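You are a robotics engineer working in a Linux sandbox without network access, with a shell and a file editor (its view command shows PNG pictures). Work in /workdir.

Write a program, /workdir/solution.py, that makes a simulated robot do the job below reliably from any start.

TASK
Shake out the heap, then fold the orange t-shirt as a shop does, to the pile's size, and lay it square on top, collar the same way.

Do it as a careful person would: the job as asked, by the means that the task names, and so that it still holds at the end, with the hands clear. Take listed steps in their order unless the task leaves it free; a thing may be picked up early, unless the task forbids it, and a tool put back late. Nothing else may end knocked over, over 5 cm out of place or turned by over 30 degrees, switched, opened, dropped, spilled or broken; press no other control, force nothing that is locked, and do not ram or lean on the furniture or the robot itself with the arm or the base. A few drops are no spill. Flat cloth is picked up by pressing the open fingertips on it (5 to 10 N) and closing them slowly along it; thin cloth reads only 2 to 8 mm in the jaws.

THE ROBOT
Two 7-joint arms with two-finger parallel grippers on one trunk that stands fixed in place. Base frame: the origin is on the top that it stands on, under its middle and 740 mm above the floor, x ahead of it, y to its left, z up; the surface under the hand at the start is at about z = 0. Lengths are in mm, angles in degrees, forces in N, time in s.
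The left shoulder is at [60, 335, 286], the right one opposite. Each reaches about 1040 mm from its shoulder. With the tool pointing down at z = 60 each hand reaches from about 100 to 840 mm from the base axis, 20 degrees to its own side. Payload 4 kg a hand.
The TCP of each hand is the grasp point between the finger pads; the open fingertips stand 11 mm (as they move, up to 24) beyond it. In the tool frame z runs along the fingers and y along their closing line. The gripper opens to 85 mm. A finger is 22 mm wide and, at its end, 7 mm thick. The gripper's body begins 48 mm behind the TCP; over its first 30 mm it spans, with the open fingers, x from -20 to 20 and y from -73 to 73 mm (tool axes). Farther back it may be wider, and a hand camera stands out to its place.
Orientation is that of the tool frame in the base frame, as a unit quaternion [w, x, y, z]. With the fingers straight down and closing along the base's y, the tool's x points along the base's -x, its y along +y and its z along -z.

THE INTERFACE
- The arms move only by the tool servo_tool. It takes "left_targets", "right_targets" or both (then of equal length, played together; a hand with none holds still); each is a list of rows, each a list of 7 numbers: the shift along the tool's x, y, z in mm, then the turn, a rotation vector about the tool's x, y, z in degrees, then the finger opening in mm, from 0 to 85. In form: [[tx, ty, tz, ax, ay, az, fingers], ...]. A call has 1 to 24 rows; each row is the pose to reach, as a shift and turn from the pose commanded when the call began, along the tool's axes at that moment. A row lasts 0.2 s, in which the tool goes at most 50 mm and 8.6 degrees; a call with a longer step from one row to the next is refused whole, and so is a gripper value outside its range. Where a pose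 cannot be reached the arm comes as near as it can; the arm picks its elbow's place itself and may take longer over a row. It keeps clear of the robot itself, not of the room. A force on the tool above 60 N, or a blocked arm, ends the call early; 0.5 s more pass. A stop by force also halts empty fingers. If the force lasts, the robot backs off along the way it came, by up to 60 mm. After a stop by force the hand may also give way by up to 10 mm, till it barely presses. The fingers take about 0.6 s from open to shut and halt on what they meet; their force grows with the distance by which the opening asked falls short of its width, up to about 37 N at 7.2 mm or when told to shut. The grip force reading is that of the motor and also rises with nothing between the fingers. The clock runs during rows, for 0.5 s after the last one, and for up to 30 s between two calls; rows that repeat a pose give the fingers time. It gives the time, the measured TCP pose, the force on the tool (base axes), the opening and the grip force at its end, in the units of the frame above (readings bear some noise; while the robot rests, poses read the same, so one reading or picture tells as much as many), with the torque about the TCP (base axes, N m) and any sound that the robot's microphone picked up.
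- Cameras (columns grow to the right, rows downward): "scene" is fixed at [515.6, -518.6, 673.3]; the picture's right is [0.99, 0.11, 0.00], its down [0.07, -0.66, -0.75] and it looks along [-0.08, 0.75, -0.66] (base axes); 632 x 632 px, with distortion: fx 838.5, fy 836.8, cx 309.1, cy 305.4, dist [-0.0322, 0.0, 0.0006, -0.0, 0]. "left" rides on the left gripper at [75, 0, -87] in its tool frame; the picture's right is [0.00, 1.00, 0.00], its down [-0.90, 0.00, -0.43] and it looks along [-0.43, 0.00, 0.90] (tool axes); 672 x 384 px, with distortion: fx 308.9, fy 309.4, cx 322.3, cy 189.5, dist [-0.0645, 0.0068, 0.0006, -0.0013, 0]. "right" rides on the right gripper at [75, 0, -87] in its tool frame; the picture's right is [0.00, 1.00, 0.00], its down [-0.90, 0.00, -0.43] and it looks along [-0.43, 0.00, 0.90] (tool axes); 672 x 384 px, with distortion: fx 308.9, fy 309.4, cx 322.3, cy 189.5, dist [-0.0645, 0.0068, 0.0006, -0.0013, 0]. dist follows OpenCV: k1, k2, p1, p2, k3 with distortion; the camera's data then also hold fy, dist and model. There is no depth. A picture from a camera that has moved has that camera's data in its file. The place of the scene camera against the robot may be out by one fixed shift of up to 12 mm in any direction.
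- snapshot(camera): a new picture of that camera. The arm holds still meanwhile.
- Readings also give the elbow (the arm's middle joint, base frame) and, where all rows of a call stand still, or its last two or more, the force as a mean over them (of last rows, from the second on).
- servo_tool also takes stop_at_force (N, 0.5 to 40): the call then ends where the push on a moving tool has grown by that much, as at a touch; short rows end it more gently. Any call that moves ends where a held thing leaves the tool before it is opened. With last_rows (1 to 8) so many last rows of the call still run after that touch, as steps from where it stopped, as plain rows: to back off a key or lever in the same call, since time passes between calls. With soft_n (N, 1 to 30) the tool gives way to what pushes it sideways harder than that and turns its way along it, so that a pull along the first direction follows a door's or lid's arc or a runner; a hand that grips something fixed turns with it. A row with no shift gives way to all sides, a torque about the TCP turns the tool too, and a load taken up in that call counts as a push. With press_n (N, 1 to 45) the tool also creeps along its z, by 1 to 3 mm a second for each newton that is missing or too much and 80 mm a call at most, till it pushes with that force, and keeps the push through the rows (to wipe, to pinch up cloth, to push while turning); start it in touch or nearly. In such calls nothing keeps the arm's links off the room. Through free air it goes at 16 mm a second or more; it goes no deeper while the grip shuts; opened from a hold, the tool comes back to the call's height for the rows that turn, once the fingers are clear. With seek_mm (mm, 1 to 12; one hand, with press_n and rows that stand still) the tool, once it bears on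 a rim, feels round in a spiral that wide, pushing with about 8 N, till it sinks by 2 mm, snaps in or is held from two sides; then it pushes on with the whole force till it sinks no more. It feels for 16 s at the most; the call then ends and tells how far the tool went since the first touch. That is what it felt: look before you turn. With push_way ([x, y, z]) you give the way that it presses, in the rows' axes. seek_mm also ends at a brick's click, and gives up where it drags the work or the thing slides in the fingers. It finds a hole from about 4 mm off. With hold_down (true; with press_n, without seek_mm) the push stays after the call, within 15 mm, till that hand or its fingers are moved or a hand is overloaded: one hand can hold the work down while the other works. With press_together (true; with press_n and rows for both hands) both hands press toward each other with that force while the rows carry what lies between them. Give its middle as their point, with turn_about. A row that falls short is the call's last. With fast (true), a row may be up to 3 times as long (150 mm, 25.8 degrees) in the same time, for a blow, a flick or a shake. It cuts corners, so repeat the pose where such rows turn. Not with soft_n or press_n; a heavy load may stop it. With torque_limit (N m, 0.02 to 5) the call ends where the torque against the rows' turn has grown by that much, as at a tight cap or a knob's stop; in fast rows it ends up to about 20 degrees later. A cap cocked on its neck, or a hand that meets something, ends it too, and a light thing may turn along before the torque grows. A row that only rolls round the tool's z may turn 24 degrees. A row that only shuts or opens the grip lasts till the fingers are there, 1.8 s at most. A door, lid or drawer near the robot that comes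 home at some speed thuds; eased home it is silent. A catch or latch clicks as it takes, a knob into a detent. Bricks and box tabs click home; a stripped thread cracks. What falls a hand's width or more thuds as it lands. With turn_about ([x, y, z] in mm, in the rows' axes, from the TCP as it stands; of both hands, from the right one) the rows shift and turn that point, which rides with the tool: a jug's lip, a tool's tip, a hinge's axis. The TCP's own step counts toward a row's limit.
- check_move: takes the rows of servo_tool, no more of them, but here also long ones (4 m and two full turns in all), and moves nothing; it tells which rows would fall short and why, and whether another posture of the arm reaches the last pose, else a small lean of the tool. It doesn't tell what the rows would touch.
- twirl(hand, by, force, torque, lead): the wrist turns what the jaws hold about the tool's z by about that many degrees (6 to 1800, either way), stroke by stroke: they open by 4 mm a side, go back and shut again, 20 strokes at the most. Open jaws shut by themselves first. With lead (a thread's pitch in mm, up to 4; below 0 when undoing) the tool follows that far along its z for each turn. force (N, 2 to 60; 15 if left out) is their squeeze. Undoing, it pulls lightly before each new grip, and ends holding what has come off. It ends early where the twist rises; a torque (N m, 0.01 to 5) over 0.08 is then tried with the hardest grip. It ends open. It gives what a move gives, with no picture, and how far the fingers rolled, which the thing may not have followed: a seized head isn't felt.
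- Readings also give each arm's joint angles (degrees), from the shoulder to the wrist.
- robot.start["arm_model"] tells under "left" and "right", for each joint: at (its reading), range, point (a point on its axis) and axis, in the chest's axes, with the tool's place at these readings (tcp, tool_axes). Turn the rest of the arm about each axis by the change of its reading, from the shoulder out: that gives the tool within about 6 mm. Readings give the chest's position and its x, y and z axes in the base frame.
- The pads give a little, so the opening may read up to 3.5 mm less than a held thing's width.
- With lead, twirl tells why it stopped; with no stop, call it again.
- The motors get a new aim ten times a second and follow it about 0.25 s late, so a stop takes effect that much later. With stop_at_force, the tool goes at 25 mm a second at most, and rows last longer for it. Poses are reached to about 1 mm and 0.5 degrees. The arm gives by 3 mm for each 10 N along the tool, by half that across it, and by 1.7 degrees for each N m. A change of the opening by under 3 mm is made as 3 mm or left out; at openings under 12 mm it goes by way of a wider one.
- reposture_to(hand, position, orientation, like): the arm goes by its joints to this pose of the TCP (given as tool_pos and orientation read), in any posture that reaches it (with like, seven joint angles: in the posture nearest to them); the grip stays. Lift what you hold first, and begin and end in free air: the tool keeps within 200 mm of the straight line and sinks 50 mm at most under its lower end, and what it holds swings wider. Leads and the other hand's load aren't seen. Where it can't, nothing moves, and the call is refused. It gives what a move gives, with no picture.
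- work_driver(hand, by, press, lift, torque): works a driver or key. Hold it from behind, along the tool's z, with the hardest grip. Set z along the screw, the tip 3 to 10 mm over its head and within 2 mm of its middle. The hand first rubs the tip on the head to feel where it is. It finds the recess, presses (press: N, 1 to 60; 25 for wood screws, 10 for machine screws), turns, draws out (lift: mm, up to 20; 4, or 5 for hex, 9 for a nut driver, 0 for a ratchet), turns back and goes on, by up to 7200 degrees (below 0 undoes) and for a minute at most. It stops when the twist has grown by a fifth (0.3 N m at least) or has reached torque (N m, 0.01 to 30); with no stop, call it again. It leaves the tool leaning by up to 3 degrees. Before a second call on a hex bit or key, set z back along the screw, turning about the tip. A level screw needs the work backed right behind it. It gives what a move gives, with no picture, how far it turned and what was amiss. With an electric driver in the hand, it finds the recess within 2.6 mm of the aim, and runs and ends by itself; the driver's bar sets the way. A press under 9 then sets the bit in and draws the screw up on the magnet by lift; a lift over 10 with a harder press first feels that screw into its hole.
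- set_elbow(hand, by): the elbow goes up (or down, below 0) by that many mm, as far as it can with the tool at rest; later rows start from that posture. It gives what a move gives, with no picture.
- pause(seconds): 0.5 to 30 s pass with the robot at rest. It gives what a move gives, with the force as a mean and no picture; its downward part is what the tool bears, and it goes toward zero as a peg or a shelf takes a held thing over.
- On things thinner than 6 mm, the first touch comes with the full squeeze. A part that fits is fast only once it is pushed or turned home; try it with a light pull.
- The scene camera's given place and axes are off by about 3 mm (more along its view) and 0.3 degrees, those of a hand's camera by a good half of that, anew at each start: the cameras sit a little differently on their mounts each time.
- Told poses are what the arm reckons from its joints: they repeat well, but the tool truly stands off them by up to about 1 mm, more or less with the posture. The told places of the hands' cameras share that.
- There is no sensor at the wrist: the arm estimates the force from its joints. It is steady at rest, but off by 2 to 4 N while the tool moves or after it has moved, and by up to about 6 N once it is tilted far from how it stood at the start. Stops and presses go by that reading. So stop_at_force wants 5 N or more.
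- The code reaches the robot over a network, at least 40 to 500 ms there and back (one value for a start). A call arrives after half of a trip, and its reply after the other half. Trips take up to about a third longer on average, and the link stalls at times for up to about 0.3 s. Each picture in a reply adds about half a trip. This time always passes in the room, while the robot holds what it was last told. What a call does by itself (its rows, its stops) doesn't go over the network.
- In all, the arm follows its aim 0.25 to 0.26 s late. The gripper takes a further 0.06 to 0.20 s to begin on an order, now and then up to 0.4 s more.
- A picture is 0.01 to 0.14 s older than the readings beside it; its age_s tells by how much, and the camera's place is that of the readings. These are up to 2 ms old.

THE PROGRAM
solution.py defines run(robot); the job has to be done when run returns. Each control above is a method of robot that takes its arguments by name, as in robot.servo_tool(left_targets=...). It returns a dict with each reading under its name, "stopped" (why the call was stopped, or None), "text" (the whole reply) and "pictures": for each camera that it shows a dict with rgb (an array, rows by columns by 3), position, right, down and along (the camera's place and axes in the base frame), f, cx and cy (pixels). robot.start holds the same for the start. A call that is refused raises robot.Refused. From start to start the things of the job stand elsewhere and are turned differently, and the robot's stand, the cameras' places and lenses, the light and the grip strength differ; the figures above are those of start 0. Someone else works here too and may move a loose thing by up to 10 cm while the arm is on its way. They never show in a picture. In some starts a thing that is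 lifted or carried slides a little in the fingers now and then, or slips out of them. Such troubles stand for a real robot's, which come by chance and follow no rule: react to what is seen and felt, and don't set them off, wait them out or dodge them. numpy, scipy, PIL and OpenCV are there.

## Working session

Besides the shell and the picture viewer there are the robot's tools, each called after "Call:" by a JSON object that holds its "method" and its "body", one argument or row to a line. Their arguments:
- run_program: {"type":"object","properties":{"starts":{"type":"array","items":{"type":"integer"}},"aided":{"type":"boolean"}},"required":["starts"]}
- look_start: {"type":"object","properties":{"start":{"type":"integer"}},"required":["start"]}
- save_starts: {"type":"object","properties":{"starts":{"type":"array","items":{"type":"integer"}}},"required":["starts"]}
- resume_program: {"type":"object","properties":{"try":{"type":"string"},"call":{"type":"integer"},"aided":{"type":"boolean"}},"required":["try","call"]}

Start 0 reads:
clock: 0.0
left_tool_pos: [434.7, 149.8, 336.5]
left_orientation: [0.0, 0.0, 1.0, 0.0]
left_ft_force: [0.0, 0.0, 0.0]
left_moment: [0.0, 0.0, 0.0]
left_width: 85.2
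left_grasp_force: 0.0
left_joint angles: [-3.4, 18.8, -40.8, 83.1, 12.3, 82.5, 142.5]
left_elbow: [190.9, 345.0, 685.0]
right_tool_pos: [490.9, -232.9, 291.2]
right_orientation: [0.001, -0.001, 1.0, 0.0]
right_ft_force: [0.0, 0.0, 0.0]
right_moment: [0.0, 0.0, 0.0]
right_width: 85.2
right_grasp_force: 0.0
right_joint angles: [-26.0, 32.0, -64.1, 84.7, 29.0, 81.2, 141.0]
right_elbow: [253.1, -434.1, 645.9]
chest position: [0.0, 0.1, 286.0]
chest axes: [[1.0, 0.0004, 0.0], [-0.0004, 1.0, 0.0], [0.0, 0.0, 1.0]]
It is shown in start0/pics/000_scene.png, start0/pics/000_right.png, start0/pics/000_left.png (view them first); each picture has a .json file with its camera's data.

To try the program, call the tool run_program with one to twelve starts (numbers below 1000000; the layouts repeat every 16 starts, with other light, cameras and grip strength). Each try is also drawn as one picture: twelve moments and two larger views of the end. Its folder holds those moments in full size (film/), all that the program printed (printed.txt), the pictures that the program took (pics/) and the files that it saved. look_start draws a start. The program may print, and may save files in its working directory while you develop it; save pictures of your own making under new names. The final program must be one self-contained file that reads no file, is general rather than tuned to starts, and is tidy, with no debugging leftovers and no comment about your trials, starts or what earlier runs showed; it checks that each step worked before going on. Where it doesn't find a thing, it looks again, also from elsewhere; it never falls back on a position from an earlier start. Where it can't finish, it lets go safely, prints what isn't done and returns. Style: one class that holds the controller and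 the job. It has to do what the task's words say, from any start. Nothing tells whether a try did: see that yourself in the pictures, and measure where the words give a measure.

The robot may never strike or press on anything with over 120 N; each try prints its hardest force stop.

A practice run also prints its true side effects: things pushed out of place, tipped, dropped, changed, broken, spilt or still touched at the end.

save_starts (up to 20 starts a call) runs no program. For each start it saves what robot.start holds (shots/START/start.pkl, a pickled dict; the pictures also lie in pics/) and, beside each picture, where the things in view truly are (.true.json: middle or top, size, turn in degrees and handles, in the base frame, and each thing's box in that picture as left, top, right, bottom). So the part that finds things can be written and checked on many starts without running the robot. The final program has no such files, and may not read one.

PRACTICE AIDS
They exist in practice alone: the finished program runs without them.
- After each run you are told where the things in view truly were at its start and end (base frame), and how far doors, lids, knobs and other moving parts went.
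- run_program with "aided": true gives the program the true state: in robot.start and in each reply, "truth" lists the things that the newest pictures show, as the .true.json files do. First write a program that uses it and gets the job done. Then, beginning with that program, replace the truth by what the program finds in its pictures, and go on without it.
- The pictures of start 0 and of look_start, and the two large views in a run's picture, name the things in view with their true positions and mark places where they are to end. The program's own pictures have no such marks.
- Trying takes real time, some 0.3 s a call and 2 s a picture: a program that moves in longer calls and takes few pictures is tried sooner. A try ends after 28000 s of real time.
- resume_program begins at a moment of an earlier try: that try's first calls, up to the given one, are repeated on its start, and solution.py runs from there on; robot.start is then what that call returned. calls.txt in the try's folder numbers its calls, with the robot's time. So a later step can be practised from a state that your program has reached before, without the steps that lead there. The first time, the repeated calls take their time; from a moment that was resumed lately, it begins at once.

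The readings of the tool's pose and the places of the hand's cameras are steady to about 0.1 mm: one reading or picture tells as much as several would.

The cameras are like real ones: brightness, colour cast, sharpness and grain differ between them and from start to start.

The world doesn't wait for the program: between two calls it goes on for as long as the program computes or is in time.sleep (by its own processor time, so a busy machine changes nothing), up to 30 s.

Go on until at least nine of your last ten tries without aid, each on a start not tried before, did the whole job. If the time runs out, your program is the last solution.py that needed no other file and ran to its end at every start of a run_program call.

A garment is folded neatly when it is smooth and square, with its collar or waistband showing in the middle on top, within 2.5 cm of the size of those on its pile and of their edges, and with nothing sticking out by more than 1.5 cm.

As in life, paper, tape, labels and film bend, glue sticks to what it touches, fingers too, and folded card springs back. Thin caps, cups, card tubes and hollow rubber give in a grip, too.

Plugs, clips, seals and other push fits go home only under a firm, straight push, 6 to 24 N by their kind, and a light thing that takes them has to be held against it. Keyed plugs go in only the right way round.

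```bash
cd /workdir && ls -laR . | head -50 && cat start0/pics/*.json && nproc && free -g && python3 -V && pip list 2>/dev/null
```

```text
.:
total 16
drwxr-xr-x  4 agent agent 4096 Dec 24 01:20 .
drwxr-xr-x 22 root  root  4096 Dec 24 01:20 ..
drwxr-xr-x  2 agent agent 4096 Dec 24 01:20 pics
drwxr-xr-x  3 agent agent 4096 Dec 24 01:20 start0

./pics:
total 8
drwxr-xr-x 2 agent agent 4096 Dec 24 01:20 .
drwxr-xr-x 4 agent agent 4096 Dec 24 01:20 ..

./start0:
total 12
drwxr-xr-x 3 agent agent 4096 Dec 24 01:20 .
drwxr-xr-x 4 agent agent 4096 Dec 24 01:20 ..
drwxr-xr-x 2 agent agent 4096 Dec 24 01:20 pics

./start0/pics:
total 1044
drwxr-xr-x 2 agent agent   4096 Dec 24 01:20 .
drwxr-xr-x 3 agent agent   4096 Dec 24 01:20 ..
-rw-r--r-- 1 agent agent    271 Jan  1  1970 000_left.json
-rw-r--r-- 1 agent agent 319518 Jan  1  1970 000_left.png
-rw-r--r-- 1 agent agent    272 Jan  1  1970 000_right.json
-rw-r--r-- 1 agent agent 301333 Jan  1  1970 000_right.png
-rw-r--r-- 1 agent agent    267 Jan  1  1970 000_scene.json
-rw-r--r-- 1 agent agent 420515 Jan  1  1970 000_scene.png
{"position": [359.5, 150.2, 423.9], "right": [-0.0012, 1.0, 0.0006], "down": [0.9021, 0.0008, 0.4315], "along": [0.4315, 0.0011, -0.9021], "f": 308.9, "cx": 322.3, "cy": 189.5, "fy": 309.4, "dist": [-0.0645, 0.0068, 0.0006, -0.0013, 0], "model": "radial", "age_s": 0.054}{"position": [416.0, -232.8, 378.6], "right": [-0.0026, 1.0, 0.0003], "down": [0.9015, 0.0021, 0.4328], "along": [0.4328, 0.0015, -0.9015], "f": 308.9, "cx": 322.3, "cy": 189.5, "fy": 309.4, "dist": [-0.0645, 0.0068, 0.0006, -0.0013, 0], "model": "radial", "age_s": 0.046}{"position": [515.6, -518.6, 673.3], "right": [0.9943, 0.1064, 0.0], "down": [0.0704, -0.6579, -0.7498], "along": [-0.0798, 0.7456, -0.6616], "f": 838.5, "cx": 309.1, "cy":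 305.4, "fy": 836.8, "dist": [-0.0322, 0.0, 0.0006, -0.0, 0], "model": "radial", "age_s": 0.04}2
               total        used        free      shared  buff/cache   available
Mem:               3           0           3           0           0           3
Swap:              0           0           0
Python 3.13.15
```

View /workdir/start0/pics/000_scene.png

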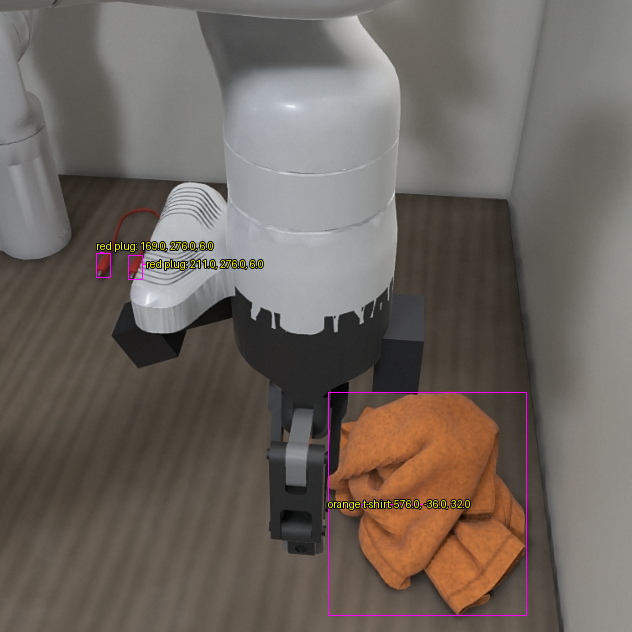

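View /workdir/start0/pics/000_right.png

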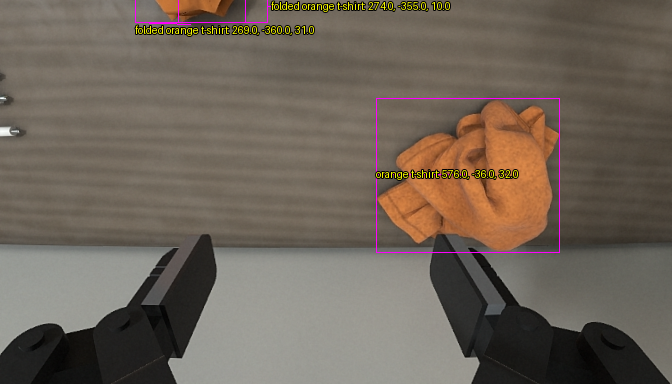

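View /workdir/start0/pics/000_left.png

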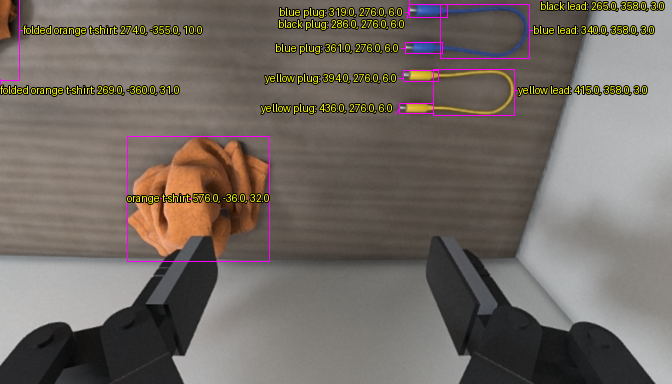

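Call:
{"method": "save_starts", "body": {
  "starts": [0,1,2,3,4,5,6,7,8,9,10,11,12,13,14,15]
}}

```text
shots/0: start.pkl, pics/000_scene.true.json, pics/000_right.true.json, pics/000_left.true.json
shots/1: start.pkl, pics/000_scene.true.json, pics/000_right.true.json, pics/000_left.true.json
shots/2: start.pkl, pics/000_scene.true.json, pics/000_right.true.json, pics/000_left.true.json
shots/3: start.pkl, pics/000_scene.true.json, pics/000_right.true.json, pics/000_left.true.json
shots/4: start.pkl, pics/000_scene.true.json, pics/000_right.true.json, pics/000_left.true.json
shots/5: start.pkl, pics/000_scene.true.json, pics/000_right.true.json, pics/000_left.true.json
shots/6: start.pkl, pics/000_scene.true.json, pics/000_right.true.json, pics/000_left.true.json
shots/7: start.pkl, pics/000_scene.true.json, pics/000_right.true.json, pics/000_left.true.json
shots/8: start.pkl, pics/000_scene.true.json, pics/000_right.true.json, pics/000_left.true.json
shots/9: start.pkl, pics/000_scene.true.json, pics/000_right.true.json, pics/000_left.true.json
shots/10: start.pkl, pics/000_scene.true.json, pics/000_right.true.json, pics/000_left.true.json
shots/11: start.pkl, pics/000_scene.true.json, pics/000_right.true.json, pics/000_left.true.json
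shots/12: start.pkl, pics/000_scene.true.json, pics/000_right.true.json, pics/000_left.true.json
shots/13: start.pkl, pics/000_scene.true.json, pics/000_right.true.json, pics/000_left.true.json
shots/14: start.pkl, pics/000_scene.true.json, pics/000_right.true.json, pics/000_left.true.json
shots/15: start.pkl, pics/000_scene.true.json, pics/000_right.true.json, pics/000_left.true.json
```

Call:
{"method": "look_start", "body": {
  "start": 1
}}

```text
clock: 0.0
left_tool_pos: [424.2, 178.3, 278.1]
left_orientation: [0.0, -0.002, 1.0, 0.0]
left_ft_force: [0.0, 0.0, 0.0]
left_moment: [0.0, 0.0, 0.0]
left_width: 85.0
left_grasp_force: 0.0
left_joint angles: [-4.3, 16.9, -35.1, 95.3, 10.2, 71.0, 146.9]
left_elbow: [178.0, 346.3, 688.9]
right_tool_pos: [418.5, -191.4, 370.3]
right_orientation: [0.0, 0.001, 1.0, 0.0]
right_ft_force: [0.0, 0.0, 0.0]
right_moment: [0.0, 0.0, 0.0]
right_width: 85.0
right_grasp_force: 0.1
right_joint angles: [-15.0, 14.5, -47.4, 82.9, 10.6, 87.2, 147.9]
right_elbow: [156.1, -363.0, 693.8]
chest position: [-0.0, -0.0, 285.8]
chest axes: [[1.0, 0.0, 0.0], [0.0, 1.0, 0.0], [0.0, 0.0, 1.0]]
pictures: runs/002_start1/pics/000_scene.png, runs/002_start1/pics/000_right.png, runs/002_start1/pics/000_left.png
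```

```bash
cd /workdir && cat shots/0/pics/000_right.true.json; echo; python3 -c "
import pickle,json
d=pickle.load(open('shots/0/start.pkl','rb'))
for k,v in d.items():
    if k=='pictures':
        for c,p in v.items(): print(c,{a:(b if a!='rgb' else b.shape) for a,b in p.items()})
    else: print(k,repr(v))
for s in range(16):
    seen={}
    for c in ['scene','left','right']:
        t=json.load(open(f'shots/{s}/pics/000_{c}.true.json'))
        for o in (t if isinstance(t,list) else t.get('things',[])):
            o=dict(o); o.pop('box',None)
            seen[json.dumps(o)]=1
    print('---',s)
    for k in seen: print(k)
"
python3 -c "
from PIL import Image
for g in range(4):
    W=Image.new('RGB',(384+672*2,384*4))
    for i in range(4):
        s=g*4+i
        W.paste(Image.open(f'shots/{s}/pics/000_scene.png').resize((384,384)),(0,384*i))
        W.paste(Image.open(f'shots/{s}/pics/000_right.png'),(384,384*i))
        W.paste(Image.open(f'shots/{s}/pics/000_left.png'),(384+672,384*i))
    W.save(f'/tmp/g{g}.png')
"
```

```text
{"time_s": 0.0, "things": [{"name": "orange t-shirt", "centre": [576.0, -36.0, 32.0], "corners": [[483.0, 28.0, 4.0], [607.0, -160.0, 9.0], [669.0, -93.0, 2.0], [519.0, 72.0, 3.0]], "top_z": 111.0, "own_corners": [[497.0, -29.0, 1.0], [570.0, -32.0, 1.0], [611.0, -141.0, 1.0], [532.0, 48.0, 1.0]], "lies_open": 0.21, "neck": [656.0, -70.0, 5.0], "box": [376, 98, 559, 252]}, {"name": "yellow plug", "centre": [436.0, 276.0, 6.0], "size": [12.0, 12.0, 45.0], "yaw": -179.0, "tilt": 90, "foot_top_z": [0.0, 12.0]}, {"name": "yellow plug", "centre": [394.0, 276.0, 6.0], "size": [12.0, 12.0, 45.0], "yaw": -1.0, "tilt": 90, "foot_top_z": [0.0, 12.0]}, {"name": "blue plug", "centre": [361.0, 276.0, 6.0], "size": [12.0, 12.0, 45.0], "yaw": -179.0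, "tilt": 90, "foot_top_z": [0.0, 12.0]}, {"name": "folded orange t-shirt", "centre": [269.0, -360.0, 31.0], "size": [189.0, 229.0, 21.0], "yaw": -57.0, "tilt": 0, "foot_top_z": [21.0, 42.0], "box": [135, -28, 245, 22]}, {"name": "blue plug", "centre": [319.0, 276.0, 6.0], "size": [12.0, 12.0, 45.0], "yaw": -1.0, "tilt": 90, "foot_top_z": [0.0, 12.0]}, {"name": "folded orange t-shirt", "centre": [274.0, -355.0, 10.0], "size": [189.0, 229.0, 21.0], "yaw": -60.0, "tilt": 0, "foot_top_z": [-2.0, 22.0], "box": [178, -28, 267, 22]}, {"name": "black plug", "centre": [286.0, 276.0, 6.0], "size": [12.0, 12.0, 45.0], "yaw": -179.0, "tilt": 90, "foot_top_z": [0.0, 12.0]}, {"name": "yellow lead", "centre": [415.0, 358.0, 3.0], "corners": [[397.0, 400.0, 2.0], [394.0, 297.0, 6.0], [436.0, 297.0, 6.0], [433.0, 401.0, 2.0]], "top_z": 6.0}, {"name": "blue lead", "centre": [340.0, 358.0, 3.0], "corners": [[322.0, 400.0, 2.0], [319.0, 297.0, 6.0], [361.0, 297.0, 6.0], [358.0, 400.0, 2.0]], "top_z": 6.0}, {"name": "red plug", "centre": [211.0, 276.0, 6.0], "size": [12.0, 12.0, 45.0], "yaw": -179.0, "tilt": 90, "foot_top_z": [0.0, 12.0]}, {"name": "black lead", "centre": [265.0, 358.0, 3.0], "corners": [[247.0, 400.0, 2.0], [244.0, 297.0, 6.0], [286.0, 297.0, 6.0], [283.0, 401.0, 2.0]], "top_z": 6.0}, {"name": "red plug", "centre": [169.0, 276.0, 6.0], "size": [12.0, 12.0, 45.0], "yaw": -1.0, "tilt": 90, "foot_top_z": [0.0, 12.0]}]}
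stopped None
text 'clock: 0.0\nleft_tool_pos: [434.7, 149.8, 336.5]\nleft_orientation: [0.0, 0.0, 1.0, 0.0]\nleft_ft_force: [0.0, 0.0, 0.0]\nleft_moment: [0.0, 0.0, 0.0]\nleft_width: 85.2\nleft_grasp_force: 0.0\nleft_joint angles: [-3.4, 18.8, -40.8, 83.1, 12.3, 82.5, 142.5]\nleft_elbow: [190.9, 345.0, 685.0]\nright_tool_pos: [490.9, -232.9, 291.2]\nright_orientation: [0.001, -0.001, 1.0, 0.0]\nright_ft_force: [0.0, 0.0, 0.0]\nright_moment: [0.0, 0.0, 0.0]\nright_width: 85.2\nright_grasp_force: 0.0\nright_joint angles: [-26.0, 32.0, -64.1, 84.7, 29.0, 81.2, 141.0]\nright_elbow: [253.1, -434.1, 645.9]\nchest position: [0.0, 0.1, 286.0]\nchest axes: [[1.0, 0.0004, 0.0], [-0.0004, 1.0, 0.0], [0.0, 0.0, 1.0]]'
clock 0.0
left_tool_pos [434.7, 149.8, 336.5]
left_orientation [0.0, 0.0, 1.0, 0.0]
left_ft_force [0.0, 0.0, 0.0]
left_moment [0.0, 0.0, 0.0]
left_width 85.2
left_grasp_force 0.0
left_joint angles [-3.4, 18.8, -40.8, 83.1, 12.3, 82.5, 142.5]
left_elbow [190.9, 345.0, 685.0]
right_tool_pos [490.9, -232.9, 291.2]
right_orientation [0.001, -0.001, 1.0, 0.0]
right_ft_force [0.0, 0.0, 0.0]
right_moment [0.0, 0.0, 0.0]
right_width 85.2
right_grasp_force 0.0
right_joint angles [-26.0, 32.0, -64.1, 84.7, 29.0, 81.2, 141.0]
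right_elbow [253.1, -434.1, 645.9]
chest position [0.0, 0.1, 286.0]
chest axes [[1.0, 0.0004, 0.0], [-0.0004, 1.0, 0.0], [0.0, 0.0, 1.0]]
scene {'position': array([ 515.6, -518.6,  673.3]), 'right': array([0.9943, 0.1064, 0.    ]), 'down': array([ 0.0704, -0.6579, -0.7498]), 'along': array([-0.0798,  0.7456, -0.6616]), 'f': 838.5, 'cx': 309.1, 'cy': 305.4, 'fy': 836.8, 'dist': array([-0.0322,  0.    ,  0.0006, -0.    ,  0.    ]), 'model': 'radial', 'age_s': 0.04, 'rgb': (632, 632, 3)}
right {'position': array([ 416. , -232.8,  378.6]), 'right': array([-2.6e-03,  1.0e+00,  3.0e-04]), 'down': array([0.9015, 0.0021, 0.4328]), 'along': array([ 0.4328,  0.0015, -0.9015]), 'f': 308.9, 'cx': 322.3, 'cy': 189.5, 'fy': 309.4, 'dist': array([-0.0645,  0.0068,  0.0006, -0.0013,  0.    ]), 'model': 'radial', 'age_s': 0.046, 'rgb': (384, 672, 3)}
left {'position': array([359.5, 150.2, 423.9]), 'right': array([-1.2e-03,  1.0e+00,  6.0e-04]), 'down': array([9.021e-01, 8.000e-04, 4.315e-01]), 'along': array([ 0.4315,  0.0011, -0.9021]), 'f': 308.9, 'cx': 322.3, 'cy': 189.5, 'fy': 309.4, 'dist': array([-0.0645,  0.0068,  0.0006, -0.0013,  0.    ]), 'model': 'radial', 'age_s': 0.054, 'rgb': (384, 672, 3)}
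arm_model {'left': {'at': [-3.37, 18.82, -40.79, 83.13, 12.28, 82.55, 142.51], 'range': [[-175.0, 175.0], [-126.0, 126.0], [-175.0, 175.0], [2.0, 145.0], [-175.0, 175.0], [-117.0, 117.0], [-175.0, 175.0]], 'point': [[60.0, 330.0, -128.3], [59.7, 335.4, 0.0], [127.1, 345.7, 199.2], [191.2, 344.7, 399.6], [351.5, 213.8, 374.0], [434.8, 149.8, 360.3], [434.7, 149.6, 192.9]], 'axis': [[0.0, 0.0, -1.0], [-0.0588, 0.9983, 0.0], [0.322, 0.019, 0.9465], [0.5728, 0.7922, -0.2107], [0.7869, -0.6034, -0.1293], [0.6085, 0.7936, 0.0002], [0.0004, -0.0001, -1.0]], 'slides': [False, False, False, False, False, False, False], 'tcp': [434.8, 149.6, 50.8], 'tool_axes': [[-1.0, -0.0002, -0.0004], [-0.0002, 1.0, -0.0001], [0.0004, -0.0001, -1.0]]}, 'right': {'at': [-25.96, 32.04, -64.12, 84.71, 28.97, 81.16, 141.02], 'range': [[-175.0, 175.0], [-126.0, 126.0], [-175.0, 175.0], [2.0, 145.0], [-175.0, 175.0], [-117.0, 117.0], [-175.0, 175.0]], 'point': [[60.0, -330.0, -128.3], [57.6, -334.8, 0.0], [155.2, -389.4, 178.4], [252.4, -433.6, 359.7], [409.2, -299.2, 331.0], [490.4, -233.1, 314.9], [490.6, -233.0, 147.4]], 'axis': [[0.0, 0.0, 1.0], [0.4377, 0.8991, 0.0], [-0.477, 0.2322, -0.8477], [-0.4947, 0.7263, 0.4773], [-0.7674, -0.6228, 0.1524], [-0.6304, 0.7763, -0.0015], [-0.002, 0.0004, 1.0]], 'slides': [False, False, False, False, False, False, False], 'tcp': [490.9, -233.1, 5.4], 'tool_axes': [[-1.0, -0.0017, -0.002], [-0.0017, 1.0, -0.0004], [0.002, -0.0004, -1.0]]}}
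--- 0
{"name": "orange t-shirt", "centre": [576.0, -36.0, 32.0], "corners": [[483.0, 28.0, 4.0], [607.0, -160.0, 9.0], [669.0, -93.0, 2.0], [519.0, 72.0, 3.0]], "top_z": 111.0, "own_corners": [[497.0, -29.0, 1.0], [570.0, -32.0, 1.0], [611.0, -141.0, 1.0], [532.0, 48.0, 1.0]], "lies_open": 0.21, "neck": [656.0, -70.0, 5.0]}
{"name": "yellow plug", "centre": [436.0, 276.0, 6.0], "size": [12.0, 12.0, 45.0], "yaw": -179.0, "tilt": 90, "foot_top_z": [0.0, 12.0]}
{"name": "yellow plug", "centre": [394.0, 276.0, 6.0], "size": [12.0, 12.0, 45.0], "yaw": -1.0, "tilt": 90, "foot_top_z": [0.0, 12.0]}
{"name": "blue plug", "centre": [361.0, 276.0, 6.0], "size": [12.0, 12.0, 45.0], "yaw": -179.0, "tilt": 90, "foot_top_z": [0.0, 12.0]}
{"name": "folded orange t-shirt", "centre": [269.0, -360.0, 31.0], "size": [189.0, 229.0, 21.0], "yaw": -57.0, "tilt": 0, "foot_top_z": [21.0, 42.0]}
{"name": "blue plug", "centre": [319.0, 276.0, 6.0], "size": [12.0, 12.0, 45.0], "yaw": -1.0, "tilt": 90, "foot_top_z": [0.0, 12.0]}
{"name": "folded orange t-shirt", "centre": [274.0, -355.0, 10.0], "size": [189.0, 229.0, 21.0], "yaw": -60.0, "tilt": 0, "foot_top_z": [-2.0, 22.0]}
{"name": "black plug", "centre": [286.0, 276.0, 6.0], "size": [12.0, 12.0, 45.0], "yaw": -179.0, "tilt": 90, "foot_top_z": [0.0, 12.0]}
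{"name": "yellow lead", "centre": [415.0, 358.0, 3.0], "corners": [[397.0, 400.0, 2.0], [394.0, 297.0, 6.0], [436.0, 297.0, 6.0], [433.0, 401.0, 2.0]], "top_z": 6.0}
{"name": "blue lead", "centre": [340.0, 358.0, 3.0], "corners": [[322.0, 400.0, 2.0], [319.0, 297.0, 6.0], [361.0, 297.0, 6.0], [358.0, 400.0, 2.0]], "top_z": 6.0}
{"name": "red plug", "centre": [211.0, 276.0, 6.0], "size": [12.0, 12.0, 45.0], "yaw": -179.0, "tilt": 90, "foot_top_z": [0.0, 12.0]}
{"name": "black lead", "centre": [265.0, 358.0, 3.0], "corners": [[247.0, 400.0, 2.0], [244.0, 297.0, 6.0], [286.0, 297.0, 6.0], [283.0, 401.0, 2.0]], "top_z": 6.0}
{"name": "red plug", "centre": [169.0, 276.0, 6.0], "size": [12.0, 12.0, 45.0], "yaw": -1.0, "tilt": 90, "foot_top_z": [0.0, 12.0]}
--- 1
{"name": "orange t-shirt", "centre": [531.0, -15.0, 32.0], "corners": [[437.0, 47.0, 4.0], [565.0, -138.0, 9.0], [625.0, -71.0, 2.0], [472.0, 92.0, 4.0]], "top_z": 111.0, "own_corners": [[452.0, -10.0, 1.0], [525.0, -11.0, 1.0], [568.0, -120.0, 1.0], [486.0, 68.0, 1.0]], "lies_open": 0.21, "neck": [612.0, -48.0, 5.0]}
{"name": "yellow plug", "centre": [436.0, 276.0, 6.0], "size": [12.0, 12.0, 45.0], "yaw": -179.0, "tilt": 90, "foot_top_z": [0.0, 12.0]}
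{"name": "yellow plug", "centre": [394.0, 276.0, 6.0], "size": [12.0, 12.0, 45.0], "yaw": -1.0, "tilt": 90, "foot_top_z": [0.0, 12.0]}
{"name": "blue plug", "centre": [361.0, 276.0, 6.0], "size": [12.0, 12.0, 45.0], "yaw": -179.0, "tilt": 90, "foot_top_z": [0.0, 12.0]}
{"name": "blue plug", "centre": [319.0, 276.0, 6.0], "size": [12.0, 12.0, 45.0], "yaw": -1.0, "tilt": 90, "foot_top_z": [0.0, 12.0]}
{"name": "black plug", "centre": [286.0, 276.0, 6.0], "size": [12.0, 12.0, 45.0], "yaw": -179.0, "tilt": 90, "foot_top_z": [0.0, 12.0]}
{"name": "yellow lead", "centre": [415.0, 358.0, 3.0], "corners": [[397.0, 400.0, 2.0], [394.0, 297.0, 6.0], [436.0, 297.0, 6.0], [433.0, 400.0, 2.0]], "top_z": 6.0}
{"name": "blue lead", "centre": [340.0, 358.0, 3.0], "corners": [[322.0, 400.0, 2.0], [319.0, 297.0, 6.0], [361.0, 297.0, 6.0], [358.0, 400.0, 2.0]], "top_z": 6.0}
{"name": "black plug", "centre": [244.0, 276.0, 6.0], "size": [12.0, 12.0, 45.0], "yaw": -1.0, "tilt": 90, "foot_top_z": [0.0, 12.0]}
{"name": "red plug", "centre": [211.0, 276.0, 6.0], "size": [12.0, 12.0, 45.0], "yaw": -179.0, "tilt": 90, "foot_top_z": [0.0, 12.0]}
{"name": "black lead", "centre": [265.0, 358.0, 3.0], "corners": [[247.0, 400.0, 2.0], [244.0, 297.0, 6.0], [286.0, 297.0, 6.0], [284.0, 401.0, 2.0]], "top_z": 6.0}
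{"name": "red plug", "centre": [169.0, 276.0, 6.0], "size": [12.0, 12.0, 45.0], "yaw": -1.0, "tilt": 90, "foot_top_z": [0.0, 12.0]}
{"name": "folded orange t-shirt", "centre": [360.0, -370.0, 31.0], "size": [189.0, 229.0, 21.0], "yaw": -71.0, "tilt": 0, "foot_top_z": [21.0, 42.0]}
{"name": "folded orange t-shirt", "centre": [369.0, -360.0, 10.0], "size": [189.0, 229.0, 21.0], "yaw": -73.0, "tilt": 0, "foot_top_z": [-2.0, 22.0]}
{"name": "red lead", "centre": [190.0, 358.0, 3.0], "corners": [[172.0, 401.0, 2.0], [169.0, 297.0, 6.0], [211.0, 297.0, 6.0], [208.0, 400.0, 2.0]], "top_z": 6.0}
--- 2
{"name": "orange t-shirt", "centre": [597.0, 95.0, 32.0], "corners": [[518.0, 176.0, 4.0], [603.0, -33.0, 9.0], [677.0, 21.0, 2.0], [562.0, 212.0, 3.0]], "top_z": 111.0, "own_corners": [[520.0, 117.0, 1.0], [592.0, 100.0, 1.0], [611.0, -15.0, 1.0], [570.0, 186.0, 1.0]], "lies_open": 0.21, "neck": [669.0, 46.0, 5.0]}
{"name": "yellow plug", "centre": [444.0, 326.0, 6.0], "size": [12.0, 12.0, 45.0], "yaw": -1.0, "tilt": 90, "foot_top_z": [0.0, 12.0]}
{"name": "yellow plug", "centre": [486.0, 326.0, 6.0], "size": [12.0, 12.0, 45.0], "yaw": -179.0, "tilt": 90, "foot_top_z": [0.0, 12.0]}
{"name": "blue plug", "centre": [411.0, 326.0, 6.0], "size": [12.0, 12.0, 45.0], "yaw": -179.0, "tilt": 90, "foot_top_z": [0.0, 12.0]}
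{"name": "blue plug", "centre": [369.0, 326.0, 6.0], "size": [12.0, 12.0, 45.0], "yaw": -1.0, "tilt": 90, "foot_top_z": [0.0, 12.0]}
{"name": "yellow lead", "centre": [465.0, 408.0, 3.0], "corners": [[447.0, 450.0, 2.0], [444.0, 347.0, 6.0], [486.0, 347.0, 6.0], [483.0, 450.0, 2.0]], "top_z": 6.0}
{"name": "black plug", "centre": [336.0, 326.0, 6.0], "size": [12.0, 12.0, 45.0], "yaw": -179.0, "tilt": 90, "foot_top_z": [0.0, 12.0]}
{"name": "blue lead", "centre": [390.0, 408.0, 3.0], "corners": [[372.0, 450.0, 2.0], [369.0, 347.0, 6.0], [411.0, 347.0, 6.0], [408.0, 450.0, 2.0]], "top_z": 6.0}
{"name": "black plug", "centre": [294.0, 326.0, 6.0], "size": [12.0, 12.0, 45.0], "yaw": -1.0, "tilt": 90, "foot_top_z": [0.0, 12.0]}
{"name": "folded orange t-shirt", "centre": [346.0, -325.0, 31.0], "size": [189.0, 229.0, 21.0], "yaw": -81.0, "tilt": 0, "foot_top_z": [21.0, 42.0]}
{"name": "black lead", "centre": [315.0, 408.0, 3.0], "corners": [[297.0, 450.0, 2.0], [294.0, 347.0, 6.0], [336.0, 347.0, 6.0], [334.0, 451.0, 2.0]], "top_z": 6.0}
{"name": "red plug", "centre": [261.0, 326.0, 6.0], "size": [12.0, 12.0, 45.0], "yaw": -179.0, "tilt": 90, "foot_top_z": [0.0, 12.0]}
{"name": "folded orange t-shirt", "centre": [357.0, -314.0, 10.0], "size": [189.0, 229.0, 21.0], "yaw": -84.0, "tilt": 0, "foot_top_z": [-2.0, 22.0]}
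{"name": "red plug", "centre": [219.0, 326.0, 6.0], "size": [12.0, 12.0, 45.0], "yaw": -1.0, "tilt": 90, "foot_top_z": [0.0, 12.0]}
{"name": "red lead", "centre": [240.0, 408.0, 3.0], "corners": [[222.0, 451.0, 2.0], [219.0, 347.0, 6.0], [261.0, 347.0, 6.0], [258.0, 450.0, 2.0]], "top_z": 6.0}
--- 3
{"name": "orange t-shirt", "centre": [562.0, -39.0, 32.0], "corners": [[473.0, 30.0, 4.0], [585.0, -165.0, 9.0], [651.0, -102.0, 2.0], [512.0, 72.0, 3.0]], "top_z": 111.0, "own_corners": [[483.0, -28.0, 1.0], [556.0, -35.0, 1.0], [590.0, -146.0, 1.0], [523.0, 47.0, 1.0]], "lies_open": 0.21, "neck": [640.0, -78.0, 5.0]}
{"name": "yellow plug", "centre": [394.0, 276.0, 6.0], "size": [12.0, 12.0, 45.0], "yaw": -1.0, "tilt": 90, "foot_top_z": [0.0, 12.0]}
{"name": "yellow plug", "centre": [436.0, 276.0, 6.0], "size": [12.0, 12.0, 45.0], "yaw": -179.0, "tilt": 90, "foot_top_z": [0.0, 12.0]}
{"name": "blue plug", "centre": [361.0, 276.0, 6.0], "size": [12.0, 12.0, 45.0], "yaw": -179.0, "tilt": 90, "foot_top_z": [0.0, 12.0]}
{"name": "blue plug", "centre": [319.0, 276.0, 6.0], "size": [12.0, 12.0, 45.0], "yaw": -1.0, "tilt": 90, "foot_top_z": [0.0, 12.0]}
{"name": "black plug", "centre": [286.0, 276.0, 6.0], "size": [12.0, 12.0, 45.0], "yaw": -179.0, "tilt": 90, "foot_top_z": [0.0, 12.0]}
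{"name": "yellow lead", "centre": [415.0, 358.0, 3.0], "corners": [[397.0, 400.0, 2.0], [394.0, 297.0, 6.0], [436.0, 297.0, 6.0], [433.0, 401.0, 2.0]], "top_z": 6.0}
{"name": "blue lead", "centre": [340.0, 358.0, 3.0], "corners": [[322.0, 400.0, 2.0], [319.0, 297.0, 6.0], [361.0, 297.0, 6.0], [358.0, 400.0, 2.0]], "top_z": 6.0}
{"name": "black plug", "centre": [244.0, 276.0, 6.0], "size": [12.0, 12.0, 45.0], "yaw": -1.0, "tilt": 90, "foot_top_z": [0.0, 12.0]}
{"name": "black lead", "centre": [265.0, 358.0, 3.0], "corners": [[247.0, 400.0, 2.0], [244.0, 297.0, 6.0], [286.0, 297.0, 6.0], [283.0, 401.0, 2.0]], "top_z": 6.0}
{"name": "red plug", "centre": [211.0, 276.0, 6.0], "size": [12.0, 12.0, 45.0], "yaw": -179.0, "tilt": 90, "foot_top_z": [0.0, 12.0]}
{"name": "red plug", "centre": [169.0, 276.0, 6.0], "size": [12.0, 12.0, 45.0], "yaw": -1.0, "tilt": 90, "foot_top_z": [0.0, 12.0]}
{"name": "red lead", "centre": [190.0, 358.0, 3.0], "corners": [[171.0, 401.0, 2.0], [169.0, 297.0, 6.0], [211.0, 297.0, 6.0], [207.0, 400.0, 2.0]], "top_z": 6.0}
{"name": "folded orange t-shirt", "centre": [427.0, -438.0, 31.0], "size": [189.0, 229.0, 21.0], "yaw": -86.0, "tilt": 0, "foot_top_z": [21.0, 42.0]}
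< truncated lines 88-155 >
...olded orange t-shirt", "centre": [319.0, -149.0, 10.0], "size": [189.0, 229.0, 21.0], "yaw": -113.0, "tilt": 0, "foot_top_z": [-2.0, 22.0]}
{"name": "blue lead", "centre": [240.0, 558.0, 3.0], "corners": [[222.0, 600.0, 2.0], [219.0, 497.0, 6.0], [261.0, 497.0, 6.0], [258.0, 600.0, 2.0]], "top_z": 6.0}
{"name": "blue plug", "centre": [219.0, 476.0, 6.0], "size": [12.0, 12.0, 45.0], "yaw": -1.0, "tilt": 90, "foot_top_z": [0.0, 12.0]}
--- 9
{"name": "orange t-shirt", "centre": [544.0, 249.0, 32.0], "corners": [[450.0, 312.0, 4.0], [577.0, 125.0, 9.0], [638.0, 193.0, 2.0], [486.0, 356.0, 3.0]], "top_z": 111.0, "own_corners": [[465.0, 254.0, 1.0], [538.0, 253.0, 1.0], [581.0, 144.0, 1.0], [499.0, 332.0, 1.0]], "lies_open": 0.21, "neck": [625.0, 216.0, 5.0]}
{"name": "yellow plug", "centre": [436.0, 476.0, 6.0], "size": [12.0, 12.0, 45.0], "yaw": -179.0, "tilt": 90, "foot_top_z": [0.0, 12.0]}
{"name": "yellow plug", "centre": [394.0, 476.0, 6.0], "size": [12.0, 12.0, 45.0], "yaw": -1.0, "tilt": 90, "foot_top_z": [0.0, 12.0]}
{"name": "blue plug", "centre": [361.0, 476.0, 6.0], "size": [12.0, 12.0, 45.0], "yaw": -179.0, "tilt": 90, "foot_top_z": [0.0, 12.0]}
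{"name": "yellow lead", "centre": [415.0, 558.0, 3.0], "corners": [[397.0, 600.0, 2.0], [394.0, 497.0, 6.0], [436.0, 497.0, 6.0], [433.0, 600.0, 2.0]], "top_z": 6.0}
{"name": "blue plug", "centre": [319.0, 476.0, 6.0], "size": [12.0, 12.0, 45.0], "yaw": -1.0, "tilt": 90, "foot_top_z": [0.0, 12.0]}
{"name": "blue lead", "centre": [340.0, 558.0, 3.0], "corners": [[322.0, 600.0, 2.0], [319.0, 497.0, 6.0], [361.0, 497.0, 6.0], [358.0, 600.0, 2.0]], "top_z": 6.0}
{"name": "black plug", "centre": [286.0, 476.0, 6.0], "size": [12.0, 12.0, 45.0], "yaw": -179.0, "tilt": 90, "foot_top_z": [0.0, 12.0]}
{"name": "black plug", "centre": [244.0, 476.0, 6.0], "size": [12.0, 12.0, 45.0], "yaw": -1.0, "tilt": 90, "foot_top_z": [0.0, 12.0]}
{"name": "folded orange t-shirt", "centre": [396.0, -211.0, 31.0], "size": [189.0, 229.0, 21.0], "yaw": -121.0, "tilt": 0, "foot_top_z": [21.0, 42.0]}
{"name": "folded orange t-shirt", "centre": [404.0, -208.0, 10.0], "size": [189.0, 229.0, 21.0], "yaw": -123.0, "tilt": 0, "foot_top_z": [-2.0, 22.0]}
--- 10
{"name": "orange t-shirt", "centre": [466.0, 149.0, 32.0], "corners": [[384.0, 227.0, 4.0], [478.0, 22.0, 9.0], [549.0, 78.0, 2.0], [427.0, 265.0, 4.0]], "top_z": 111.0, "own_corners": [[389.0, 168.0, 1.0], [461.0, 154.0, 1.0], [485.0, 40.0, 1.0], [436.0, 239.0, 1.0]], "lies_open": 0.21, "neck": [540.0, 103.0, 5.0]}
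{"name": "folded orange t-shirt", "centre": [331.0, -203.0, 31.0], "size": [189.0, 229.0, 21.0], "yaw": -73.0, "tilt": 0, "foot_top_z": [21.0, 42.0]}
{"name": "folded orange t-shirt", "centre": [341.0, -192.0, 10.0], "size": [189.0, 229.0, 21.0], "yaw": -76.0, "tilt": 0, "foot_top_z": [-2.0, 22.0]}
{"name": "yellow plug", "centre": [386.0, 426.0, 6.0], "size": [12.0, 12.0, 45.0], "yaw": -179.0, "tilt": 90, "foot_top_z": [0.0, 12.0]}
{"name": "yellow plug", "centre": [344.0, 426.0, 6.0], "size": [12.0, 12.0, 45.0], "yaw": -1.0, "tilt": 90, "foot_top_z": [0.0, 12.0]}
{"name": "yellow lead", "centre": [365.0, 508.0, 3.0], "corners": [[347.0, 550.0, 2.0], [344.0, 447.0, 6.0], [386.0, 447.0, 6.0], [383.0, 551.0, 2.0]], "top_z": 6.0}
{"name": "blue plug", "centre": [311.0, 426.0, 6.0], "size": [12.0, 12.0, 45.0], "yaw": -179.0, "tilt": 90, "foot_top_z": [0.0, 12.0]}
{"name": "blue lead", "centre": [290.0, 508.0, 3.0], "corners": [[272.0, 550.0, 2.0], [269.0, 447.0, 6.0], [311.0, 447.0, 6.0], [308.0, 550.0, 2.0]], "top_z": 6.0}
--- 11
{"name": "orange t-shirt", "centre": [603.0, -19.0, 32.0], "corners": [[491.0, -9.0, 4.0], [691.0, -112.0, 9.0], [712.0, -24.0, 2.0], [501.0, 48.0, 3.0]], "top_z": 111.0, "own_corners": [[531.0, -52.0, 1.0], [596.0, -18.0, 1.0], [686.0, -93.0, 1.0], [524.0, 33.0, 1.0]], "lies_open": 0.2, "neck": [690.0, -10.0, 5.0]}
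{"name": "blue plug", "centre": [411.0, 226.0, 6.0], "size": [12.0, 12.0, 45.0], "yaw": -179.0, "tilt": 90, "foot_top_z": [0.0, 12.0]}
{"name": "yellow plug", "centre": [444.0, 226.0, 6.0], "size": [12.0, 12.0, 45.0], "yaw": -1.0, "tilt": 90, "foot_top_z": [0.0, 12.0]}
{"name": "blue plug", "centre": [369.0, 226.0, 6.0], "size": [12.0, 12.0, 45.0], "yaw": -1.0, "tilt": 90, "foot_top_z": [0.0, 12.0]}
{"name": "yellow plug", "centre": [486.0, 226.0, 6.0], "size": [12.0, 12.0, 45.0], "yaw": -179.0, "tilt": 90, "foot_top_z": [0.0, 12.0]}
{"name": "black plug", "centre": [336.0, 226.0, 6.0], "size": [12.0, 12.0, 45.0], "yaw": -179.0, "tilt": 90, "foot_top_z": [0.0, 12.0]}
{"name": "black plug", "centre": [294.0, 226.0, 6.0], "size": [12.0, 12.0, 45.0], "yaw": -1.0, "tilt": 90, "foot_top_z": [0.0, 12.0]}
{"name": "blue lead", "centre": [390.0, 308.0, 3.0], "corners": [[372.0, 350.0, 2.0], [369.0, 247.0, 6.0], [411.0, 247.0, 6.0], [408.0, 350.0, 2.0]], "top_z": 6.0}
{"name": "yellow lead", "centre": [465.0, 308.0, 3.0], "corners": [[447.0, 350.0, 2.0], [444.0, 247.0, 6.0], [486.0, 247.0, 6.0], [483.0, 351.0, 2.0]], "top_z": 6.0}
{"name": "red plug", "centre": [261.0, 226.0, 6.0], "size": [12.0, 12.0, 45.0], "yaw": -179.0, "tilt": 90, "foot_top_z": [0.0, 12.0]}
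{"name": "black lead", "centre": [315.0, 308.0, 3.0], "corners": [[297.0, 350.0, 2.0], [294.0, 247.0, 6.0], [336.0, 247.0, 6.0], [333.0, 351.0, 2.0]], "top_z": 6.0}
{"name": "red lead", "centre": [240.0, 308.0, 3.0], "corners": [[221.0, 351.0, 2.0], [219.0, 247.0, 6.0], [261.0, 247.0, 6.0], [257.0, 350.0, 2.0]], "top_z": 6.0}
{"name": "folded orange t-shirt", "centre": [463.0, -404.0, 31.0], "size": [189.0, 229.0, 21.0], "yaw": -95.0, "tilt": 0, "foot_top_z": [21.0, 42.0]}
{"name": "folded orange t-shirt", "centre": [473.0, -406.0, 10.0], "size": [189.0, 229.0, 21.0], "yaw": -98.0, "tilt": 0, "foot_top_z": [-2.0, 22.0]}
--- 12
{"name": "orange t-shirt", "centre": [536.0, -18.0, 32.0], "corners": [[430.0, 20.0, 4.0], [598.0, -130.0, 9.0], [640.0, -50.0, 2.0], [453.0, 72.0, 3.0]], "top_z": 111.0, "own_corners": [[458.0, -32.0, 1.0], [529.0, -16.0, 1.0], [597.0, -111.0, 1.0], [472.0, 52.0, 1.0]], "lies_open": 0.21, "neck": [622.0, -31.0, 5.0]}
{"name": "yellow plug", "centre": [436.0, 226.0, 6.0], "size": [12.0, 12.0, 45.0], "yaw": -179.0, "tilt": 90, "foot_top_z": [0.0, 12.0]}
{"name": "yellow plug", "centre": [394.0, 226.0, 6.0], "size": [12.0, 12.0, 45.0], "yaw": -1.0, "tilt": 90, "foot_top_z": [0.0, 12.0]}
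{"name": "blue plug", "centre": [361.0, 226.0, 6.0], "size": [12.0, 12.0, 45.0], "yaw": -179.0, "tilt": 90, "foot_top_z": [0.0, 12.0]}
{"name": "blue plug", "centre": [319.0, 226.0, 6.0], "size": [12.0, 12.0, 45.0], "yaw": -1.0, "tilt": 90, "foot_top_z": [0.0, 12.0]}
{"name": "black plug", "centre": [286.0, 226.0, 6.0], "size": [12.0, 12.0, 45.0], "yaw": -179.0, "tilt": 90, "foot_top_z": [0.0, 12.0]}
{"name": "yellow lead", "centre": [415.0, 308.0, 3.0], "corners": [[397.0, 350.0, 2.0], [394.0, 247.0, 6.0], [436.0, 247.0, 6.0], [433.0, 351.0, 2.0]], "top_z": 6.0}
{"name": "blue lead", "centre": [340.0, 308.0, 3.0], "corners": [[322.0, 350.0, 2.0], [319.0, 247.0, 6.0], [361.0, 247.0, 6.0], [358.0, 350.0, 2.0]], "top_z": 6.0}
{"name": "black plug", "centre": [244.0, 226.0, 6.0], "size": [12.0, 12.0, 45.0], "yaw": -1.0, "tilt": 90, "foot_top_z": [0.0, 12.0]}
{"name": "folded orange t-shirt", "centre": [342.0, -460.0, 31.0], "size": [189.0, 229.0, 21.0], "yaw": -100.0, "tilt": 0, "foot_top_z": [21.0, 42.0]}
{"name": "red plug", "centre": [211.0, 226.0, 6.0], "size": [12.0, 12.0, 45.0], "yaw": -179.0, "tilt": 90, "foot_top_z": [0.0, 12.0]}
{"name": "black lead", "centre": [265.0, 308.0, 3.0], "corners": [[247.0, 350.0, 2.0], [244.0, 247.0, 6.0], [286.0, 247.0, 6.0], [283.0, 351.0, 2.0]], "top_z": 6.0}
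{"name": "folded orange t-shirt", "centre": [352.0, -463.0, 10.0], "size": [189.0, 229.0, 21.0], "yaw": -103.0, "tilt": 0, "foot_top_z": [-2.0, 22.0]}
{"name": "red plug", "centre": [169.0, 226.0, 6.0], "size": [12.0, 12.0, 45.0], "yaw": -1.0, "tilt": 90, "foot_top_z": [0.0, 12.0]}
--- 13
{"name": "orange t-shirt", "centre": [574.0, 130.0, 32.0], "corners": [[479.0, 191.0, 4.0], [609.0, 7.0, 9.0], [669.0, 76.0, 2.0], [513.0, 236.0, 4.0]], "top_z": 111.0, "own_corners": [[494.0, 134.0, 1.0], [568.0, 134.0, 1.0], [613.0, 26.0, 1.0], [527.0, 212.0, 1.0]], "lies_open": 0.21, "neck": [655.0, 99.0, 5.0]}
{"name": "yellow plug", "centre": [486.0, 426.0, 6.0], "size": [12.0, 12.0, 45.0], "yaw": -179.0, "tilt": 90, "foot_top_z": [0.0, 12.0]}
{"name": "yellow plug", "centre": [444.0, 426.0, 6.0], "size": [12.0, 12.0, 45.0], "yaw": -1.0, "tilt": 90, "foot_top_z": [0.0, 12.0]}
{"name": "yellow lead", "centre": [465.0, 508.0, 3.0], "corners": [[447.0, 550.0, 2.0], [444.0, 447.0, 6.0], [486.0, 447.0, 6.0], [483.0, 550.0, 2.0]], "top_z": 6.0}
{"name": "blue plug", "centre": [411.0, 426.0, 6.0], "size": [12.0, 12.0, 45.0], "yaw": -179.0, "tilt": 90, "foot_top_z": [0.0, 12.0]}
{"name": "blue lead", "centre": [390.0, 508.0, 3.0], "corners": [[372.0, 550.0, 2.0], [369.0, 447.0, 6.0], [411.0, 447.0, 6.0], [408.0, 550.0, 2.0]], "top_z": 6.0}
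{"name": "blue plug", "centre": [369.0, 426.0, 6.0], "size": [12.0, 12.0, 45.0], "yaw": -1.0, "tilt": 90, "foot_top_z": [0.0, 12.0]}
{"name": "black plug", "centre": [336.0, 426.0, 6.0], "size": [12.0, 12.0, 45.0], "yaw": -179.0, "tilt": 90, "foot_top_z": [0.0, 12.0]}
{"name": "black lead", "centre": [315.0, 508.0, 3.0], "corners": [[297.0, 550.0, 2.0], [294.0, 447.0, 6.0], [336.0, 447.0, 6.0], [334.0, 551.0, 2.0]], "top_z": 6.0}
{"name": "black plug", "centre": [294.0, 426.0, 6.0], "size": [12.0, 12.0, 45.0], "yaw": -1.0, "tilt": 90, "foot_top_z": [0.0, 12.0]}
{"name": "folded orange t-shirt", "centre": [433.0, -255.0, 31.0], "size": [189.0, 229.0, 21.0], "yaw": -55.0, "tilt": 0, "foot_top_z": [21.0, 42.0]}
{"name": "folded orange t-shirt", "centre": [438.0, -250.0, 10.0], "size": [189.0, 229.0, 21.0], "yaw": -57.0, "tilt": 0, "foot_top_z": [-2.0, 22.0]}
{"name": "red plug", "centre": [261.0, 426.0, 6.0], "size": [12.0, 12.0, 45.0], "yaw": -179.0, "tilt": 90, "foot_top_z": [0.0, 12.0]}
{"name": "red lead", "centre": [240.0, 508.0, 3.0], "corners": [[222.0, 551.0, 2.0], [219.0, 447.0, 6.0], [261.0, 447.0, 6.0], [258.0, 550.0, 2.0]], "top_z": 6.0}
{"name": "red plug", "centre": [219.0, 426.0, 6.0], "size": [12.0, 12.0, 45.0], "yaw": -1.0, "tilt": 90, "foot_top_z": [0.0, 12.0]}
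--- 14
{"name": "orange t-shirt", "centre": [513.0, -9.0, 32.0], "corners": [[422.0, 57.0, 4.0], [542.0, -134.0, 9.0], [605.0, -68.0, 2.0], [459.0, 100.0, 3.0]], "top_z": 111.0, "own_corners": [[434.0, -1.0, 1.0], [507.0, -5.0, 1.0], [546.0, -115.0, 1.0], [471.0, 76.0, 1.0]], "lies_open": 0.21, "neck": [593.0, -45.0, 5.0]}
{"name": "yellow plug", "centre": [436.0, 276.0, 6.0], "size": [12.0, 12.0, 45.0], "yaw": -179.0, "tilt": 90, "foot_top_z": [0.0, 12.0]}
{"name": "yellow plug", "centre": [394.0, 276.0, 6.0], "size": [12.0, 12.0, 45.0], "yaw": -1.0, "tilt": 90, "foot_top_z": [0.0, 12.0]}
{"name": "blue plug", "centre": [361.0, 276.0, 6.0], "size": [12.0, 12.0, 45.0], "yaw": -179.0, "tilt": 90, "foot_top_z": [0.0, 12.0]}
{"name": "blue plug", "centre": [319.0, 276.0, 6.0], "size": [12.0, 12.0, 45.0], "yaw": -1.0, "tilt": 90, "foot_top_z": [0.0, 12.0]}
{"name": "black plug", "centre": [286.0, 276.0, 6.0], "size": [12.0, 12.0, 45.0], "yaw": -179.0, "tilt": 90, "foot_top_z": [0.0, 12.0]}
{"name": "folded orange t-shirt", "centre": [368.0, -376.0, 31.0], "size": [189.0, 229.0, 21.0], "yaw": -105.0, "tilt": 0, "foot_top_z": [21.0, 42.0]}
{"name": "yellow lead", "centre": [415.0, 358.0, 3.0], "corners": [[397.0, 400.0, 2.0], [394.0, 297.0, 6.0], [436.0, 297.0, 6.0], [433.0, 401.0, 2.0]], "top_z": 6.0}
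{"name": "black plug", "centre": [244.0, 276.0, 6.0], "size": [12.0, 12.0, 45.0], "yaw": -1.0, "tilt": 90, "foot_top_z": [0.0, 12.0]}
{"name": "folded orange t-shirt", "centre": [378.0, -375.0, 10.0], "size": [189.0, 229.0, 21.0], "yaw": -107.0, "tilt": 0, "foot_top_z": [-2.0, 22.0]}
{"name": "blue lead", "centre": [340.0, 358.0, 3.0], "corners": [[322.0, 400.0, 2.0], [319.0, 297.0, 6.0], [361.0, 297.0, 6.0], [358.0, 400.0, 2.0]], "top_z": 6.0}
{"name": "red plug", "centre": [211.0, 276.0, 6.0], "size": [12.0, 12.0, 45.0], "yaw": -179.0, "tilt": 90, "foot_top_z": [0.0, 12.0]}
{"name": "black lead", "centre": [265.0, 358.0, 3.0], "corners": [[247.0, 400.0, 2.0], [244.0, 297.0, 6.0], [286.0, 297.0, 6.0], [283.0, 401.0, 2.0]], "top_z": 6.0}
{"name": "red plug", "centre": [169.0, 276.0, 6.0], "size": [12.0, 12.0, 45.0], "yaw": -1.0, "tilt": 90, "foot_top_z": [0.0, 12.0]}
--- 15
{"name": "orange t-shirt", "centre": [545.0, 68.0, 32.0], "corners": [[433.0, 77.0, 4.0], [634.0, -24.0, 9.0], [654.0, 64.0, 2.0], [442.0, 133.0, 3.0]], "top_z": 111.0, "own_corners": [[473.0, 34.0, 1.0], [538.0, 68.0, 1.0], [628.0, -6.0, 1.0], [466.0, 119.0, 1.0]], "lies_open": 0.21, "neck": [632.0, 78.0, 5.0]}
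{"name": "yellow plug", "centre": [436.0, 276.0, 6.0], "size": [12.0, 12.0, 45.0], "yaw": -179.0, "tilt": 90, "foot_top_z": [0.0, 12.0]}
{"name": "yellow plug", "centre": [394.0, 276.0, 6.0], "size": [12.0, 12.0, 45.0], "yaw": -1.0, "tilt": 90, "foot_top_z": [0.0, 12.0]}
{"name": "blue plug", "centre": [361.0, 276.0, 6.0], "size": [12.0, 12.0, 45.0], "yaw": -179.0, "tilt": 90, "foot_top_z": [0.0, 12.0]}
{"name": "blue plug", "centre": [319.0, 276.0, 6.0], "size": [12.0, 12.0, 45.0], "yaw": -1.0, "tilt": 90, "foot_top_z": [0.0, 12.0]}
{"name": "black plug", "centre": [286.0, 276.0, 6.0], "size": [12.0, 12.0, 45.0], "yaw": -179.0, "tilt": 90, "foot_top_z": [0.0, 12.0]}
{"name": "yellow lead", "centre": [415.0, 358.0, 3.0], "corners": [[397.0, 400.0, 2.0], [394.0, 297.0, 6.0], [436.0, 297.0, 6.0], [433.0, 400.0, 2.0]], "top_z": 6.0}
{"name": "blue lead", "centre": [340.0, 358.0, 3.0], "corners": [[322.0, 400.0, 2.0], [319.0, 297.0, 6.0], [361.0, 297.0, 6.0], [358.0, 400.0, 2.0]], "top_z": 6.0}
{"name": "black plug", "centre": [244.0, 276.0, 6.0], "size": [12.0, 12.0, 45.0], "yaw": -1.0, "tilt": 90, "foot_top_z": [0.0, 12.0]}
{"name": "folded orange t-shirt", "centre": [384.0, -376.0, 31.0], "size": [189.0, 229.0, 21.0], "yaw": -118.0, "tilt": 0, "foot_top_z": [21.0, 42.0]}
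{"name": "folded orange t-shirt", "centre": [393.0, -373.0, 10.0], "size": [189.0, 229.0, 21.0], "yaw": -121.0, "tilt": 0, "foot_top_z": [-2.0, 22.0]}
{"name": "red plug", "centre": [211.0, 276.0, 6.0], "size": [12.0, 12.0, 45.0], "yaw": -179.0, "tilt": 90, "foot_top_z": [0.0, 12.0]}
{"name": "black lead", "centre": [265.0, 358.0, 3.0], "corners": [[247.0, 400.0, 2.0], [244.0, 297.0, 6.0], [286.0, 297.0, 6.0], [284.0, 401.0, 2.0]], "top_z": 6.0}
{"name": "red plug", "centre": [169.0, 276.0, 6.0], "size": [12.0, 12.0, 45.0], "yaw": -1.0, "tilt": 90, "foot_top_z": [0.0, 12.0]}
{"name": "red lead", "centre": [190.0, 358.0, 3.0], "corners": [[172.0, 401.0, 2.0], [169.0, 297.0, 6.0], [211.0, 297.0, 6.0], [208.0, 400.0, 2.0]], "top_z": 6.0}
```

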